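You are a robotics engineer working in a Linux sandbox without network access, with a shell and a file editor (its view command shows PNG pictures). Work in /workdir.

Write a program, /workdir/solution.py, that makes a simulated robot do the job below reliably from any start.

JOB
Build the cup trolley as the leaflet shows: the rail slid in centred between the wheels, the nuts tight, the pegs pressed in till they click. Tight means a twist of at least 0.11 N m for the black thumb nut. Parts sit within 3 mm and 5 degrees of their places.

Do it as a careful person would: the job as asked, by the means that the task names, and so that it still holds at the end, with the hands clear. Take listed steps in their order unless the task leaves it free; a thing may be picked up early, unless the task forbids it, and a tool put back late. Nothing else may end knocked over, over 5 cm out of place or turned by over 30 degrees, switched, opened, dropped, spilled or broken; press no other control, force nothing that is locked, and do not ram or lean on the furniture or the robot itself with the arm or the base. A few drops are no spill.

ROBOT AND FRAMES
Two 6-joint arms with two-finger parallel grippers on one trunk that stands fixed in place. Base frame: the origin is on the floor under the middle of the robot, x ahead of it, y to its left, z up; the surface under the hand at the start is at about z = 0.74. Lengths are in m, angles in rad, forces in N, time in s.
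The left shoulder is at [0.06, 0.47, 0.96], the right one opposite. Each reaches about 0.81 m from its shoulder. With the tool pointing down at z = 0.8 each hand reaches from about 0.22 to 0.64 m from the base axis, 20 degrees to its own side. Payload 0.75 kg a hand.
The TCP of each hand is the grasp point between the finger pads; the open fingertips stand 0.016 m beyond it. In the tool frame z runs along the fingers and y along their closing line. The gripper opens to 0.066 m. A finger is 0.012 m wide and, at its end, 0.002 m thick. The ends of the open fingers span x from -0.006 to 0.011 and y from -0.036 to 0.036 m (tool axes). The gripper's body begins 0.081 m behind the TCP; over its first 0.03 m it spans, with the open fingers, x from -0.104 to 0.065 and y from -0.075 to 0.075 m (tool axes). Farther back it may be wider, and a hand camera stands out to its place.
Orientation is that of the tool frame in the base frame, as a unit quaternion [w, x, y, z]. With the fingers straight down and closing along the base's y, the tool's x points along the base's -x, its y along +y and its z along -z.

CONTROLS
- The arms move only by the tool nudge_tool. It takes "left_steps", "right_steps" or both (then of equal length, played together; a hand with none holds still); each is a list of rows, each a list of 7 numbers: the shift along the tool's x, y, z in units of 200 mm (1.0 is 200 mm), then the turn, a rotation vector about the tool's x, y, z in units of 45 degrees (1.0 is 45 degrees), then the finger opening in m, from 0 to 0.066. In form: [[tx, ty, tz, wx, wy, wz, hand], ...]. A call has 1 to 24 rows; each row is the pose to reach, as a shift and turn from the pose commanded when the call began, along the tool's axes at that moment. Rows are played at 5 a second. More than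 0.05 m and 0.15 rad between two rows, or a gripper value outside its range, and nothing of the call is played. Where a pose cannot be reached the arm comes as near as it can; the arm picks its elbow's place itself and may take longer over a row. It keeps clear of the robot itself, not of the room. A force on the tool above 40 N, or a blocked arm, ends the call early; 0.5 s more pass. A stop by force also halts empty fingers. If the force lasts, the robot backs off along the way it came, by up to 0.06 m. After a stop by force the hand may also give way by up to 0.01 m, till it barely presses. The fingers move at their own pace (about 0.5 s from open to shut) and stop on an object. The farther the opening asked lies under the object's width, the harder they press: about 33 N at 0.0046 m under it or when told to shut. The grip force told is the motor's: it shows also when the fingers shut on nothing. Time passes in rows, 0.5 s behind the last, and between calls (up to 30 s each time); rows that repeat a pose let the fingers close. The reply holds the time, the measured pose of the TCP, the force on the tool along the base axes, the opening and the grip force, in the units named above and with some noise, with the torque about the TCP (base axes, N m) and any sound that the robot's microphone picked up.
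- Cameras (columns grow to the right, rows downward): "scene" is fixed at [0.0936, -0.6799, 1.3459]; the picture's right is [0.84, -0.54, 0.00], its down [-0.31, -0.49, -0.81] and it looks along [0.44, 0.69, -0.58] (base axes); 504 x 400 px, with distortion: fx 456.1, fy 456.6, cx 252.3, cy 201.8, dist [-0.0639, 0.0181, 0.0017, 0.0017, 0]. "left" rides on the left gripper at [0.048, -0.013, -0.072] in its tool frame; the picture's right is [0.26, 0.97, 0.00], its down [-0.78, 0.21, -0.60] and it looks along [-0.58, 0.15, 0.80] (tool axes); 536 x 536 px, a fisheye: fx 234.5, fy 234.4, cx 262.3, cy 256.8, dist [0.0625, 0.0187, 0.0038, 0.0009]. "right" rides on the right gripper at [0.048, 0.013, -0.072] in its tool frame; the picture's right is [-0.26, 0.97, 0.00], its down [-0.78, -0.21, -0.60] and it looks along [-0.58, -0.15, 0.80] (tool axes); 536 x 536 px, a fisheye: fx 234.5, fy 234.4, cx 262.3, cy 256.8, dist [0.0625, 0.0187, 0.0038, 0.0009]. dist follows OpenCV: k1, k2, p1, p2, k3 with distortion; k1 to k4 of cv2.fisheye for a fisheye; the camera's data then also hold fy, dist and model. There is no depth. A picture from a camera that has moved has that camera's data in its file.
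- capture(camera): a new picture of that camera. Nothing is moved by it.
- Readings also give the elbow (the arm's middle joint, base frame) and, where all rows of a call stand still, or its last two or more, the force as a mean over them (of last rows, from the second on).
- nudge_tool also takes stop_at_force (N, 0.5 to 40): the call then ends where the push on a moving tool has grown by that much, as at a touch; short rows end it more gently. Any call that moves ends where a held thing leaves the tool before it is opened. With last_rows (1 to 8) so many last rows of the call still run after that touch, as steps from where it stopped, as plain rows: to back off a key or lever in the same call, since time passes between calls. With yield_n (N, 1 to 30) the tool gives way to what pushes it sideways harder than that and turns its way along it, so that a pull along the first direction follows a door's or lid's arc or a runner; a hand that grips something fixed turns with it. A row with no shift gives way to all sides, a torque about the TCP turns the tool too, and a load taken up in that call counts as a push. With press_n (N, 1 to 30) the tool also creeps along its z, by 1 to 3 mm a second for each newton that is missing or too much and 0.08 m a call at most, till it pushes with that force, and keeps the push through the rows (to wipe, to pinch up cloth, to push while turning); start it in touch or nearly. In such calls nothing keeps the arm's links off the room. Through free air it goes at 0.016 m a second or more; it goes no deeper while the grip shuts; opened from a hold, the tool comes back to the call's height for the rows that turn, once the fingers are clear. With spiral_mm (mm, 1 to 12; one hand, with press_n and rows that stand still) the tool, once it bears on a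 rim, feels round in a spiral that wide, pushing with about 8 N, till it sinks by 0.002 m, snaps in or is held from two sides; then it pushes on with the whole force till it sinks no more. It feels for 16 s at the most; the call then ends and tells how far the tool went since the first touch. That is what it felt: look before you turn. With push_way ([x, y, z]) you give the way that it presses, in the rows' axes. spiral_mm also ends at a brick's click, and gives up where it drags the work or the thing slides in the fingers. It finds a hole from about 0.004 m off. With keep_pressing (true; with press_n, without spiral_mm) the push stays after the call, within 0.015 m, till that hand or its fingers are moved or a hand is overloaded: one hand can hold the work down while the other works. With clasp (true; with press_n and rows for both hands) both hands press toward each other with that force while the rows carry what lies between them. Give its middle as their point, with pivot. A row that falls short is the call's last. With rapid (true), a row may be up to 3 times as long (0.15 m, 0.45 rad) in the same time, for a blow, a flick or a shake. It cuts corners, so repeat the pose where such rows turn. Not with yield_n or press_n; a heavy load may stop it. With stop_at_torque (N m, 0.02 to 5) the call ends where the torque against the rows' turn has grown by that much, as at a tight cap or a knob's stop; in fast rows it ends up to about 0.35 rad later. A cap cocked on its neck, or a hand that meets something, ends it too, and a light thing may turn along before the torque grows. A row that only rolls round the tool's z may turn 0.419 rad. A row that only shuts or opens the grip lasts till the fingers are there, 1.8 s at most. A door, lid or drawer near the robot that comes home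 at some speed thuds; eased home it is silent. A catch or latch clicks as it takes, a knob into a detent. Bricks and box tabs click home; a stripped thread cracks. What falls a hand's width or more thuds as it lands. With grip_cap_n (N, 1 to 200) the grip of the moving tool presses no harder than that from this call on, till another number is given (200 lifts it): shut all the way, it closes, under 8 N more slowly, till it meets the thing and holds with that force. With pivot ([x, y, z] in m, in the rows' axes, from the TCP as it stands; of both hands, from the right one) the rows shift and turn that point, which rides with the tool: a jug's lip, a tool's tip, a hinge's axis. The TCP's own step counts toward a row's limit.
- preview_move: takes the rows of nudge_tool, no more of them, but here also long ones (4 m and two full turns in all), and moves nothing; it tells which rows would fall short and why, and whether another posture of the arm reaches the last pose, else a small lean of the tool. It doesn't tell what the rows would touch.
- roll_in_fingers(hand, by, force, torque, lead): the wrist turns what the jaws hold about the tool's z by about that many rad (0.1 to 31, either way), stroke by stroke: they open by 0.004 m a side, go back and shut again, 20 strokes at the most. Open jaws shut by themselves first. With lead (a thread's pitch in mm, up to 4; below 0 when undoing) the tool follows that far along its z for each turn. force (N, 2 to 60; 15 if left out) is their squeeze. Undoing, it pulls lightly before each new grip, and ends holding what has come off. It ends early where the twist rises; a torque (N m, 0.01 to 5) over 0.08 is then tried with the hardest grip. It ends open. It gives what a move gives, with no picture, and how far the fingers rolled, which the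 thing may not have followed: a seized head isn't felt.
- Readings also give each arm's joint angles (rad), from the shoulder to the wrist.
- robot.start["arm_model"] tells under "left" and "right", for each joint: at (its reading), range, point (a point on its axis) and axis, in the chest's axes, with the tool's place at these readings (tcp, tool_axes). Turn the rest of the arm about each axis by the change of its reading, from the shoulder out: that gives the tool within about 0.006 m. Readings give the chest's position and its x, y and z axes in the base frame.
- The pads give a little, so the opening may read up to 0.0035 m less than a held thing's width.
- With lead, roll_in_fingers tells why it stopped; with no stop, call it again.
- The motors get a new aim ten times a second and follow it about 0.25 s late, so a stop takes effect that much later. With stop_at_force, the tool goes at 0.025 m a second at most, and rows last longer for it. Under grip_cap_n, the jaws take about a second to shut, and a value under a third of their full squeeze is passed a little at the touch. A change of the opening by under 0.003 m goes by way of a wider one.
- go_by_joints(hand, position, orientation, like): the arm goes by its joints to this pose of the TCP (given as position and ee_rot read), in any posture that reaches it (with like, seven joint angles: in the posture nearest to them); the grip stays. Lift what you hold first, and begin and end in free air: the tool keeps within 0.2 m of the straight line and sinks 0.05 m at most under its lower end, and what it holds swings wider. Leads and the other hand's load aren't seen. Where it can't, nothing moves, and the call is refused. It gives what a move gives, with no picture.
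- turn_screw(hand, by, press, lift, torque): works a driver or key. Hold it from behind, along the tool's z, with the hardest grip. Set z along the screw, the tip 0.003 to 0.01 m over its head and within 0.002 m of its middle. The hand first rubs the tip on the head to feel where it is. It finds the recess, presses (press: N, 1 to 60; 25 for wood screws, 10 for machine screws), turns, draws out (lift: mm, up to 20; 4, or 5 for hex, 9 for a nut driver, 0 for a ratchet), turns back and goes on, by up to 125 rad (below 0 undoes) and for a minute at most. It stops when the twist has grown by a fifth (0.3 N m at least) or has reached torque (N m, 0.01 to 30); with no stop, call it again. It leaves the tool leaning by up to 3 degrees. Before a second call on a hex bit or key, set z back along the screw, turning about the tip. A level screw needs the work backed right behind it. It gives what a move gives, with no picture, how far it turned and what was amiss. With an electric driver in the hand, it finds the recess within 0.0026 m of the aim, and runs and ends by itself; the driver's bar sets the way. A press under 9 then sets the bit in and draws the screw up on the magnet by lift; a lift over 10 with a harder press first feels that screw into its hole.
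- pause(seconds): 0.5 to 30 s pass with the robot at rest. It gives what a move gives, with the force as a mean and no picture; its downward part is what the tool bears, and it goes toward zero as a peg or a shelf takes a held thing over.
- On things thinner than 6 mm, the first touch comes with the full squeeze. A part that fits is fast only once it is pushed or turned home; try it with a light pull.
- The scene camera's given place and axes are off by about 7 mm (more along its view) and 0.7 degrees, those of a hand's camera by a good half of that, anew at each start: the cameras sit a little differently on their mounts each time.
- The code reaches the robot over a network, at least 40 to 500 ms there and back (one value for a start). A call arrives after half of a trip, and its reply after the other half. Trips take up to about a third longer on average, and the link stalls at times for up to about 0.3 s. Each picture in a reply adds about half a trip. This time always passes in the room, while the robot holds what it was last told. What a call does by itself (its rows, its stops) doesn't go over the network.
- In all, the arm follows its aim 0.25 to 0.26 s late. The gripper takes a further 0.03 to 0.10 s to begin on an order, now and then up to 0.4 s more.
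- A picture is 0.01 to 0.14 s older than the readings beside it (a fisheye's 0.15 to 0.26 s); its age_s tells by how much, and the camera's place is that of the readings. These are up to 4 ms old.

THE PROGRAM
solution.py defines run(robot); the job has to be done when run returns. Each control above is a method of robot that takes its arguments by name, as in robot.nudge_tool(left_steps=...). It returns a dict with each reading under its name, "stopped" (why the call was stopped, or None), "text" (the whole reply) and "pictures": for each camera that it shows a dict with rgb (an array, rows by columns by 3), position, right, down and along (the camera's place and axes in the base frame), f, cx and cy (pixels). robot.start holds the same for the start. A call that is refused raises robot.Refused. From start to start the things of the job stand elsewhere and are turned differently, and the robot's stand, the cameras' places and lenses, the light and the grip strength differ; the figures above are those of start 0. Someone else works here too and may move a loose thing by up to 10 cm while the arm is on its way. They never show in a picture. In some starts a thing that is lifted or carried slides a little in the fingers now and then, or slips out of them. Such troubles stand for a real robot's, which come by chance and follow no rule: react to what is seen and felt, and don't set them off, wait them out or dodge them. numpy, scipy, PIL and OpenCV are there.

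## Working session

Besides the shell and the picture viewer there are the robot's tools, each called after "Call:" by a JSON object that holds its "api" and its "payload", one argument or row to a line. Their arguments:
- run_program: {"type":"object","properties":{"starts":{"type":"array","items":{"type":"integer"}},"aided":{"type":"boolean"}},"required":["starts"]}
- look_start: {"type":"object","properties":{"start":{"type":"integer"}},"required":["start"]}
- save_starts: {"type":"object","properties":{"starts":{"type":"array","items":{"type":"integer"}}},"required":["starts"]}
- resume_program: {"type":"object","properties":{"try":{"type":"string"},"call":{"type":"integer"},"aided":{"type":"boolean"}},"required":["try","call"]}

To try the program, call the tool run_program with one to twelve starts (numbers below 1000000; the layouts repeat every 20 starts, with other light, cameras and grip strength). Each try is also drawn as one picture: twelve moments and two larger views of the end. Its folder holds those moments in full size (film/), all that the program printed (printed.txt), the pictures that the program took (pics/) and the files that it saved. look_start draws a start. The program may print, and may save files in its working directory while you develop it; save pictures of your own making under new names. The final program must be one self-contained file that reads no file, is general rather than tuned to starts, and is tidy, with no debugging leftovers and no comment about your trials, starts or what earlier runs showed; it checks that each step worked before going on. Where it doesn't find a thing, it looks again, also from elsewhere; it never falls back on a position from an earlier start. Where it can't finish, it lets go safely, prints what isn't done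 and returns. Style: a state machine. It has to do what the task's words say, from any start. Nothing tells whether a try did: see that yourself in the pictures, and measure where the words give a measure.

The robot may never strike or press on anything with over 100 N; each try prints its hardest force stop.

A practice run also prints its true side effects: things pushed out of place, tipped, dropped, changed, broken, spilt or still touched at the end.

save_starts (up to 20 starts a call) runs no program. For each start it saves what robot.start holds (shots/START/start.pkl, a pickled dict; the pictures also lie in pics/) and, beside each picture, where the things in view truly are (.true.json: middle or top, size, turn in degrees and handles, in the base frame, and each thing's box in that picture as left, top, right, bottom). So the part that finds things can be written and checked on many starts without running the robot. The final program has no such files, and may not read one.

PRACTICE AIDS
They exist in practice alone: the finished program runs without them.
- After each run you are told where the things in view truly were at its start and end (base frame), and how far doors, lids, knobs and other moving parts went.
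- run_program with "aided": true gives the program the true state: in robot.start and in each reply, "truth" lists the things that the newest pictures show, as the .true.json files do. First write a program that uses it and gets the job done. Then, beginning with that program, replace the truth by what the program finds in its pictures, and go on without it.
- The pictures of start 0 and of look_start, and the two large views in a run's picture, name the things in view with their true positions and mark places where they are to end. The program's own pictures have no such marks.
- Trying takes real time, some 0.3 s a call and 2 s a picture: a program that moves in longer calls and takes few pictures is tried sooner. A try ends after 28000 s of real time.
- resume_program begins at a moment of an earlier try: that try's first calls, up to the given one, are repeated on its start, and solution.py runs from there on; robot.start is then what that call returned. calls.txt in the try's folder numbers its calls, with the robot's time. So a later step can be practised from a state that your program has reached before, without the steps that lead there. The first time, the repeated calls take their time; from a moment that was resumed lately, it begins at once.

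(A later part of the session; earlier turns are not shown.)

Call:
{"api": "run_program", "payload": {
  "starts": [42,45,46,47],
  "aided": true
}}

```text
start 42: the program ran to its end; ended at 146 s after 78 calls; force stops 0; side effects: none; picture: runs/026_start42/film.png
truly, at the start (base frame, m): black axle plate middle [0.512, -0.041, 0.768], turned -88.0 degrees; aluminium spacer middle [0.412, -0.061, 0.744], turned -152.0 degrees; white rail wheel middle [0.608, -0.068, 0.748], turned -85.0 degrees; aluminium spacer middle [0.519, -0.298, 0.744], turned 60.0 degrees; white rail wheel middle [0.623, -0.129, 0.748], turned -70.0 degrees; aluminium spacer middle [0.386, -0.1, 0.744], turned -79.0 degrees; white rail wheel middle [0.535, -0.229, 0.748], turned -57.0 degrees; aluminium spacer middle [0.662, -0.301, 0.744], turned 94.0 degrees; white rail wheel middle [0.61, -0.224, 0.748], turned -67.0 degrees; slotted aluminium rail middle [0.365, -0.273, 0.75], turned -60.0 degrees; blue trolley deck middle [0.564, 0.224, 0.752], turned 64.0 degrees; cork cup pad middle [0.364, 0.303, 0.748], turned -83.0 degrees; black thumb nut middle [0.432, 0.249, 0.747], turned -103.0 degrees; black thumb nut middle [0.375, 0.095, 0.747], turned -66.0 degrees; black thumb nut middle [0.449, 0.163, 0.747], turned -71.0 degrees; black thumb nut middle [0.452, 0.07, 0.747], turned -70.0 degrees
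truly, at the end (base frame, m): black axle plate middle [0.512, -0.041, 0.768], turned -88.0 degrees; aluminium spacer middle [0.412, -0.061, 0.744], turned -152.0 degrees; white rail wheel middle [0.608, -0.068, 0.748], turned -85.0 degrees; aluminium spacer middle [0.519, -0.298, 0.744], turned 60.0 degrees; white rail wheel middle [0.623, -0.129, 0.748], turned -70.0 degrees; aluminium spacer middle [0.386, -0.1, 0.744], turned -79.0 degrees; aluminium spacer middle [0.662, -0.301, 0.744], turned 94.0 degrees; white rail wheel middle [0.61, -0.224, 0.748], turned -67.0 degrees; slotted aluminium rail middle [0.365, -0.273, 0.75], turned -60.0 degrees; blue trolley deck middle [0.565, 0.224, 0.752], turned 64.0 degrees; cork cup pad middle [0.364, 0.303, 0.748], turned -83.0 degrees; black thumb nut middle [0.432, 0.249, 0.747], turned -103.0 degrees; black thumb nut middle [0.375, 0.095, 0.747], turned -66.0 degrees; black thumb nut middle [0.449, 0.163, 0.747], turned -71.0 degrees; black thumb nut middle [0.452, 0.07, 0.747], turned -70.0 degrees; yellow cup peg middle [0.599, 0.247, 0.772], turned 1.0 degrees
set_plate [] cpu 23 wall 78
inspect [] cpu 5 wall 175

start 45: the program ran to its end; ended at 462 s after 197 calls; force stops 0; side effects: none; picture: runs/026_start45/film.png
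truly, at the start (base frame, m): black axle plate middle [0.501, -0.038, 0.768], turned -48.0 degrees; aluminium spacer middle [0.343, -0.065, 0.744], turned 129.0 degrees; white rail wheel middle [0.493, -0.17, 0.748], turned -98.0 degrees; aluminium spacer middle [0.398, -0.217, 0.744], turned 9.0 degrees; white rail wheel middle [0.412, -0.272, 0.748], turned -146.0 degrees; aluminium spacer middle [0.371, 0.046, 0.744], turned 126.0 degrees; white rail wheel middle [0.566, -0.31, 0.748], turned -53.0 degrees; aluminium spacer middle [0.268, -0.076, 0.744], turned 115.0 degrees; white rail wheel middle [0.552, -0.22, 0.748], turned -83.0 degrees; slotted aluminium rail middle [0.313, -0.252, 0.75], turned -80.0 degrees; blue trolley deck middle [0.533, 0.235, 0.752], turned -106.0 degrees; cork cup pad middle [0.275, 0.215, 0.748], turned -168.0 degrees; black thumb nut middle [0.407, 0.294, 0.747], turned -125.0 degrees; black thumb nut middle [0.409, 0.225, 0.747], turned -89.0 degrees; black thumb nut middle [0.298, 0.025, 0.747], turned -89.0 degrees; black thumb nut middle [0.435, 0.11, 0.747], turned -122.0 degrees
truly, at the end (base frame, m): black axle plate middle [0.501, -0.038, 0.768], turned -48.0 degrees; aluminium spacer middle [0.343, -0.065, 0.744], turned 129.0 degrees; white rail wheel middle [0.493, -0.17, 0.748], turned -98.0 degrees; aluminium spacer middle [0.398, -0.217, 0.744], turned 9.0 degrees; white rail wheel middle [0.412, -0.272, 0.748], turned -146.0 degrees; aluminium spacer middle [0.371, 0.046, 0.744], turned 126.0 degrees; white rail wheel middle [0.566, -0.31, 0.748], turned -53.0 degrees; aluminium spacer middle [0.268, -0.076, 0.744], turned 115.0 degrees; white rail wheel middle [0.552, -0.22, 0.748], turned -83.0 degrees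; slotted aluminium rail middle [0.313, -0.252, 0.75], turned -80.0 degrees; blue trolley deck middle [0.533, 0.235, 0.752], turned -106.0 degrees; cork cup pad middle [0.275, 0.215, 0.748], turned -168.0 degrees; black thumb nut middle [0.407, 0.294, 0.747], turned -125.0 degrees; black thumb nut middle [0.409, 0.225, 0.747], turned -89.0 degrees; black thumb nut middle [0.36, 0.018, 0.747], turned -89.0 degrees; black thumb nut middle [0.435, 0.11, 0.747], turned -122.0 degrees
set_plate [] cpu 25 wall 83
pegs ['pegs', 'pegs', 'pegs', 'pegs'] cpu 12 wall 589

start 46: the program ran to its end; ended at 566 s after 269 calls; force stops 0; side effects: none; picture: runs/026_start46/film.png
truly, at the start (base frame, m): black axle plate middle [0.516, -0.092, 0.768], turned -102.0 degrees; aluminium spacer middle [0.399, -0.165, 0.744], turned -112.0 degrees; white rail wheel middle [0.517, -0.214, 0.748], turned -79.0 degrees; aluminium spacer middle [0.401, -0.122, 0.744], turned -112.0 degrees; white rail wheel middle [0.511, -0.272, 0.748], turned -82.0 degrees; aluminium spacer middle [0.355, -0.158, 0.744], turned 94.0 degrees; white rail wheel middle [0.493, -0.364, 0.748], turned -60.0 degrees; aluminium spacer middle [0.312, -0.107, 0.744], turned 59.0 degrees; white rail wheel middle [0.621, -0.216, 0.748], turned -79.0 degrees; slotted aluminium rail middle [0.376, -0.323, 0.75], turned -98.0 degrees; blue trolley deck middle [0.563, 0.164, 0.752], turned -80.0 degrees; cork cup pad middle [0.403, -0.05, 0.748], turned 27.0 degrees; black thumb nut middle [0.419, 0.175, 0.747], turned -82.0 degrees; black thumb nut middle [0.396, 0.12, 0.747], turned 138.0 degrees; black thumb nut middle [0.414, 0.074, 0.747], turned -76.0 degrees; black thumb nut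 middle [0.459, 0.093, 0.747], turned 114.0 degrees
truly, at the end (base frame, m): black axle plate middle [0.516, -0.092, 0.768], turned -102.0 degrees; white rail wheel middle [0.517, -0.214, 0.748], turned -79.0 degrees; aluminium spacer middle [0.401, -0.122, 0.744], turned -112.0 degrees; white rail wheel middle [0.511, -0.272, 0.748], turned -82.0 degrees; aluminium spacer middle [0.355, -0.158, 0.744], turned 94.0 degrees; white rail wheel middle [0.493, -0.364, 0.748], turned -60.0 degrees; aluminium spacer middle [0.312, -0.107, 0.744], turned 59.0 degrees; white rail wheel middle [0.621, -0.216, 0.748], turned -79.0 degrees; slotted aluminium rail middle [0.376, -0.323, 0.75], turned -98.0 degrees; blue trolley deck middle [0.563, 0.164, 0.752], turned -80.0 degrees; cork cup pad middle [0.403, -0.05, 0.748], turned 27.0 degrees; black thumb nut middle [0.419, 0.175, 0.747], turned -82.0 degrees; black thumb nut middle [0.396, 0.12, 0.747], turned 138.0 degrees; black thumb nut middle [0.414, 0.074, 0.747], turned -76.0 degrees; black thumb nut middle [0.459, 0.093, 0.747], turned 114.0 degrees; yellow cup peg middle [0.32, 0.103, 0.774], turned -71.0 degrees
set_plate [] cpu 26 wall 83
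pegs ['pegs', 'pegs', 'pegs', 'pegs'] cpu 15 wall 709

start 47: the program ran to its end; ended at 143 s after 66 calls; force stops 0; side effects: cc peg block tipped; cc peg block on the floor; cc peg0 on the floor; cc peg1 is still touched; picture: runs/026_start47/film.png
truly, at the start (base frame, m): black axle plate middle [0.478, 0.052, 0.768], turned 171.0 degrees; aluminium spacer middle [0.359, 0.08, 0.744], turned 58.0 degrees; white rail wheel middle [0.491, -0.073, 0.748], turned -54.0 degrees; aluminium spacer middle [0.598, -0.069, 0.744], turned -24.0 degrees; white rail wheel middle [0.537, -0.178, 0.748], turned -90.0 degrees; aluminium spacer middle [0.357, 0.0, 0.744], turned -33.0 degrees; white rail wheel middle [0.584, -0.277, 0.748], turned 75.0 degrees; aluminium spacer middle [0.345, -0.054, 0.744], turned -158.0 degrees; white rail wheel middle [0.609, -0.201, 0.748], turned -142.0 degrees; slotted aluminium rail middle [0.397, -0.195, 0.75], turned 100.0 degrees; blue trolley deck middle [0.568, 0.234, 0.752], turned 98.0 degrees; cork cup pad middle [0.316, 0.29, 0.748], turned 163.0 degrees; black thumb nut middle [0.437, 0.341, 0.747], turned -123.0 degrees; black thumb nut middle [0.382, 0.281, 0.747], turned -51.0 degrees; black thumb nut middle [0.438, 0.191, 0.747], turned -122.0 degrees; black thumb nut middle [0.419, 0.142, 0.747], turned -110.0 degrees
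truly, at the end (base frame, m): black axle plate middle [0.478, 0.052, 0.768], turned 171.0 degrees; aluminium spacer middle [0.598, -0.069, 0.744], turned -24.0 degrees; white rail wheel middle [0.537, -0.178, 0.748], turned -90.0 degrees; white rail wheel middle [0.584, -0.277, 0.748], turned 75.0 degrees; aluminium spacer middle [0.345, -0.054, 0.744], turned -158.0 degrees; white rail wheel middle [0.609, -0.201, 0.748], turned -142.0 degrees; slotted aluminium rail middle [0.397, -0.195, 0.75], turned 100.0 degrees; blue trolley deck middle [0.312, 0.158, 0.756], turned -3.0 degrees; cork cup pad middle [0.316, 0.29, 0.748], turned 163.0 degrees; black thumb nut middle [0.437, 0.341, 0.747], turned -123.0 degrees; black thumb nut middle [0.382, 0.281, 0.747], turned -51.0 degrees; black thumb nut middle [0.391, 0.205, 0.747], turned -95.0 degrees; black thumb nut middle [0.419, 0.142, 0.747], turned -110.0 degrees; yellow cup peg middle [0.35, 0.16, 0.794], turned -47.0 degrees; yellow cup peg middle [0.314, 0.196, 0.782], turned -109.0 degrees; new red seal middle [0.412, 0.435, 0.747], turned -90.0 degrees
set_plate [] cpu 23 wall 82
recover ['pegs', 'recover', 'recover', 'recover', 'recover'] cpu 5 wall 165
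```

```bash
cd /workdir; for s in 42 47; do echo "#### $s"; grep -v "^  T" runs/026_start$s/log.txt | tr -s ' ' | cut -c1-130 | head -52; done
```

```text
#### 42
== 20 set_plate t 30
 take peg [370.8 159.2] left cost 0.3 tilt 0 head -47
 L23 l peg 0.92 [ 0.4 -0.6 -0. ]
 at [-0.4 0.5 -0.7]
 L26 l peg 0.75 [ 0.4 -0.4 -0. ]
 L30 l plate 0.69 [ 0.6 -0.1 1.4] held 0.82 [ 0.5 0.2 0. -0.3 0. 0. ] w10.8
 sunk 2.4 [-0.6 0.3]
 L34 l plate 0.64 [ 0.5 -0.1 0.2] held 0.77 [ 2. 0.2 -0.1 -0.1 3.6 0. ] w10.8
 press 5 [-1.9 1.1 37.9] []
 press 7 [-1.4 1.1 34.6] ['heard: snap']
 L40 l plate 0.66 [ 0.5 -0.7 -0.3]
 lean (0.62, array([-0.8, -2.8]))
== 40 pegs t 85
 take peg [375.2 221.8] left cost 1.5 tilt 10 head -39
 L42 l peg 0.88 [0.7 0.5 0. ]
 at [ 0.8 0.4 -1. ]
 L45 l peg 0.85 [2.4 0.2 0. ]
 L49 l plate 0.67 [-1.7 -0.6 -0.9] held 0.83 [ 0.4 0.1 0. -0.1 0.1 0. ] w10.7
 sunk 3.3 [-0.1 0.3]
 L53 l plate 0.75 [-0. 0.5 -0.2] held 0.93 [ 1. -0.1 -0.2 0. 1.6 -0. ] w10.7
 press 5 [-0.3 -0.9 39.1] []
 press 7 [-0.6 -0.8 38.9] []
 press 9 [-0.3 -0.6 34.5] ['heard: snap']
 L60 l plate 0.74 [-0.2 -0.2 -0. ]
 lean (0.93, array([-0.2, -0.1]))
== 60 pegs t 117
 take peg [373.9 190.4] left cost 1.2 tilt 10 head -3
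 L62 l peg 0.90 [0.4 0.5 3.8]
 at [ 0.2 -0.9 0.3]
 L66 l peg 0.76 [-0.2 -0.3 -0. ]
 L69 l plate 0.74 [-0.9 1. -0.1] held 0.85 [-0. -0. -0. 0. 0. -0.] w10.6
 sunk 2.9 [-0.2 0.1]
 L72 l plate 0.73 [ 0.3 -0.2 0.3] held 0.78 [ 0.5 -0.2 -0.1 0.3 1. -0. ] w10.6
 press 5 [-0.7 0.2 38.9] []
 press 7 [-0.9 0.6 35. ] ['heard: snap']
 L78 l plate 0.76 [ 0. -0.1 -0.1]
 lean (0.92, array([0. , 0.2]))
== 78 pegs t 145
== 78 inspect t 145
#### 47
== 20 set_plate t 34
 take peg [336.2 145.2] left cost 0.4 tilt 0 head -35
 L22 l peg 0.96 [ 0.3 -0.2 0. ]
 at [ 0.2 0.2 -0.4]
 L25 l peg 0.87 [ 0.7 -0.5 0. ]
 L28 l plate 0.93 [ 3.2 0.3 -0.1] held 0.89 [ 0.2 0.1 0. -0.3 -0.3 -0. ] w10.9
 sunk 2.4 [-0.3 -0.8]
 L32 l plate 0.91 [ 0. -0.4 0.3] held 0.86 [ 1.2 -0. -0.1 -0.4 2. 0. ] w10.9
 press 5 [-1.3 -0.2 38.9] []
 press 7 [-1.1 -0.4 35.4] ['heard: snap']
 L38 l plate 0.86 [-0. -0.2 0.1]
 lean (0.91, array([-0.3, 0.4]))
== 38 pegs t 90
 take peg [333.3 177.1] left cost 0.7 tilt 0 head -35
 L40 l peg 0.92 [ 0.1 -0.1 -0. ]
 at [ 0. -0.1 -0. ]
 L43 l peg 0.78 [ 0. -0.1 -0. ]
 L47 l plate 0.86 [-0.4 0.1 0.1] held 0.92 [ 0.1 -0.1 0. 0. -0.1 -0. ] w11.0
 sunk 2.7 [-0.4 -0.1]
 L51 l plate 0.84 [-0. 0.1 0.1] held 0.90 [ 0.4 -0. -0. 0.1 0.6 0. ] w11.0
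 press 5 [ 0.3 -0.4 38.5] []
 press 7 [ 0.2 -0.5 38.6] []
 press 9 [ 0. -0.5 38.4] []
 press 11 [ 0. -0.5 38.4] []
 press 13 [-0.9 0. 36.9] []
 L58 l plate 0.39 [-2.8 0.6 2. ] held 0.88 [ 0. -0.1 -0. 0. 0.1 -0. ] w11.0
pegs: the plate isn't where it was
== 58 recover t 127
 L60 l holder 0.00 [11.1 10.3 0.6] held 0.42 [-1.8 -0.9 -4.1 -0.1 -3.5 -0. ] w11.0
recover: the holder isn't where it was
== 60 recover t 134
 L62 l holder 0.00 [0.7 3.3 3.2] held 0.48 [-2.2 0. 2.2 -0. 5.8 0. ] w11.0
recover: the holder isn't where it was
== 62 recover t 136
 L64 l holder 0.00 [ 1.5 -3.3 1.5] held 0.40 [ 0.3 0.2 0. -0.1 0.7 -0. ] w11.0
recover: the holder isn't where it was
== 64 recover t 139
 L66 l holder 0.00 [-0.6 3. -0.5] held 0.41 [ 0.2 0.1 0. -0. 0.5 -0. ] w11.0
recover: the holder isn't where it was
== 66 recover t 142
```

```bash
cd /workdir; for s in 45 46; do echo "#### $s"; grep -v "^  T" runs/026_start$s/log.txt | tr -s ' ' | cut -c1-130 | head -42; done
```

```text
#### 45
== 20 set_plate t 29
 take peg [288.5 76.1] left cost 0.2 tilt 0 head -23
 L22 l peg 0.91 [ 0.6 -0.7 0.6]
 at [-0.5 -0.4 -0.7]
 L26 l peg 0.78 [0.6 0.2 0. ]
 L29 l plate 0.89 [ 1.4 -0.3 0.2] held 0.92 [ 0.4 -0. 0. -0.4 0. -0. ] w10.8
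 sunk 0.4 [-0.3 -0.1]
 sunk 0.4 [ 1.9 -1. ]
 sunk 0.0 [-0.7 0.2]
 L36 l plate 0.87 [0.2 0.7 0.1] held 0.88 [ 0.2 0.1 -0. -0.1 0.2 0. ] w10.8
 sunk 1.0 [ 1.4 -0. ]
 sunk 0.1 [-0.9 -0.4]
 sunk 0.7 [ 2.4 -0. ]
 L43 l plate 0.89 [-0. -0. 0.] held 0.89 [ 0. 0. 0. -0.1 -0. 0. ] w10.8
 sunk 0.8 [0.5 0.4]
 sunk 0.3 [-1. -2.2]
 sunk 0.8 [ 0.5 -0.4]
 L49 l plate 0.89 [-0. -0. -0.] held 0.90 [ 0. 0. -0. 0. 0. 0.] w10.8
 sunk 0.7 [-0.7 -0.8]
 sunk 0.7 [ 1.7 -0.8]
 sunk 0.0 [-0.1 0.7]
 L55 l plate 0.89 [ 0.1 -0. 0. ] held 0.89 [ 0. 0. -0. -0.1 0. 0. ] w10.8
pegs: the peg doesn't go in
== 55 recover t 141
 L57 l holder 0.97 [0.1 0.1 0. ] held 0.72 [-0.2 -0.2 -0. 0.4 0.2 -0. ] w10.8
 sunk 6.1 [-1.1 1.7]
 L64 l peg 0.90 [ 0.6 -0.9 0.7]
== 64 pegs t 157
 take peg [289.8 75.1] left cost 0.2 tilt 0 head -22
 L66 l peg 0.89 [-0. 0.2 -0.1]
 at [-0.3 -0.5 0.2]
 L69 l peg 0.72 [0.3 0.7 0. ]
 L72 l plate 0.88 [ 0.1 -0.4 -0.1] held 0.88 [ 0.3 -0. 0. -0.3 -0.1 -0. ] w10.9
 sunk 0.5 [ 0.4 -0.2]
 sunk 0.5 [ 1.7 -0.8]
 sunk -0.5 [-0.7 1.4]
 L79 l plate 0.88 [0.1 0.5 0.1] held 0.91 [ 0.2 0.1 -0. -0.1 0.3 0. ] w10.9
 sunk 0.2 [ 0.4 -0.3]
 sunk 0.1 [ 2. -0.6]
 sunk -0.5 [-0.8 -1.6]
 L86 l plate 0.89 [-0. 0. 0.] held 0.90 [-0. 0. 0. 0. -0.1 0. ] w10.9
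 sunk 0.1 [ 0.9 -0.7]
#### 46
== 20 set_plate t 30
 take peg [341. 47.3] left cost 0.4 tilt 0 head -15
 L22 l peg 0.94 [ 0.4 -0.5 -1.5]
 at [ 0.7 -0.3 1. ]
 L25 l peg 0.77 [ 1. -0.3 0. ]
 L29 l plate 0.90 [ 3.4 0.5 -0.1] held 0.81 [ 0.2 -0.2 0. -0.1 -0. -0. ] w10.4
 sunk 1.6 [-0.4 -1.2]
 sunk -0.3 [0.5 0.1]
 sunk 1.2 [ 0.6 -1.3]
 L36 l plate 0.83 [-0.1 -0.1 -0. ] held 0.89 [ 0.2 0.2 -0. -0.4 0.2 0. ] w10.4
 sunk 1.3 [1.2 0.3]
 sunk -0.7 [ 0.6 -1. ]
 sunk 1.2 [0.3 1.3]
 L41 l plate 0.86 [-0.1 0. -0. ] held 0.87 [ 0. 0.1 -0. -0.2 0. 0. ] w10.4
 sunk 0.4 [-0.4 -0.1]
 sunk 0.3 [ 1.6 -0.3]
 sunk -0.6 [-2.2 -0.3]
 L47 l plate 0.83 [ 0.1 -0. -0. ] held 0.87 [-0. 0.1 -0. -0.1 -0. 0. ] w10.4
 sunk 1.4 [0.5 0. ]
 sunk -0.5 [-0.7 -0.5]
 sunk 1.4 [ 2.7 -0.9]
 L52 l plate 0.85 [-0.1 0. 0. ] held 0.88 [ 0. 0. -0. 0. 0. 0.] w10.4
pegs: the peg doesn't go in
== 53 recover t 140
 L56 l holder 0.98 [0.1 0. 0.4] held 0.81 [-0.2 -0.2 -0. 0.1 0. -0. ] w10.4
 sunk 5.6 [-0.9 1. ]
 L62 l peg 0.91 [ 0.9 -0.9 -0.1]
== 62 pegs t 156
 take peg [341.6 46.8] left cost 0.4 tilt 0 head -15
 L64 l peg 0.89 [ 0.1 -0. -0.1]
 at [-0.4 0.2 -0.7]
 L67 l peg 0.82 [0.4 0.1 0. ]
 L71 l plate 0.89 [-0.1 -0.2 -0. ] held 0.82 [ 0.2 -0. 0. -0.3 0.1 -0. ] w10.5
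 sunk 1.5 [0.8 0. ]
 sunk -1.3 [ 1.1 -0.1]
 sunk 1.4 [-0.3 -0.5]
 L78 l plate 0.84 [ 0.1 -0. -0. ] held 0.85 [ 0.6 0.2 -0. -0.2 1.1 0. ] w10.5
 sunk 1.7 [ 0.7 -0.6]
 L82 l plate 0.87 [ 0.1 -0.1 0. ] held 0.90 [-0.1 0.1 -0. -0.1 -0.1 0. ] w10.5
 press 5 [ 0.7 -0.9 41.5] []
 press 7 [ 1. -0.9 41.3] []
 press 9 [ 1.1 -1. 41.3] []
```

```bash
cd /workdir; ls; wc -l src/*.py tools/*.py
```

```text
__pycache__
det.py
hand.py
lib.py
mem.log
pics
runs
shots
solution.py
src
src_ctx4
src_ctx6
start0
tools
v
vis.py
   133 src/cam.py
   127 src/det.py
   233 src/geo.py
   187 src/hands.py
   497 src/job.py
    81 src/kin.py
    27 src/kit.py
   197 src/motion.py
   243 src/plan.py
   174 src/survey.py
   224 src/world.py
    73 tools/ba.py
    85 tools/ba2.py
    22 tools/beam.py
    43 tools/cal1.py
    17 tools/cal2.py
    26 tools/cal3.py
    36 tools/cal4.py
    21 tools/cal5.py
    53 tools/cal6.py
    12 tools/cal7.py
    13 tools/chroma.py
    29 tools/comp.py
    67 tools/dbg.py
   116 tools/det_old.py
    26 tools/dettest.py
    43 tools/dev.py
    28 tools/du.py
    28 tools/dv.py
     8 tools/ed.py
    27 tools/fing.py
    63 tools/fing2.py
     9 tools/fr.py
    13 tools/fr2.py
    21 tools/fr3.py
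    20 tools/fr4.py
    20 tools/fr5.py
    20 tools/held2.py
     8 tools/hold1.py
    26 tools/lag.py
    11 tools/lay.py
    22 tools/mo1.py
    31 tools/mo2.py
    24 tools/mo3.py
    29 tools/mo4.py
    14 tools/mo5.py
    21 tools/mont.py
    12 tools/path1.py
    17 tools/pl1.py
    19 tools/rp1.py
     8 tools/rp2.py
    14 tools/slips.py
    20 tools/st1.py
     9 tools/st2.py
    18 tools/stat1.py
    31 tools/sv.py
    26 tools/sv2.py
    15 tools/sv3.py
    31 tools/tru1.py
    17 tools/tru2.py
    17 tools/tru3.py
   247 tools/vis_old.py
    10 tools/z1.py
    13 tools/zm.py
    10 tools/zoom.py
  3782 total
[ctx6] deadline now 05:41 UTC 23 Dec
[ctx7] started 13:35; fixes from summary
```

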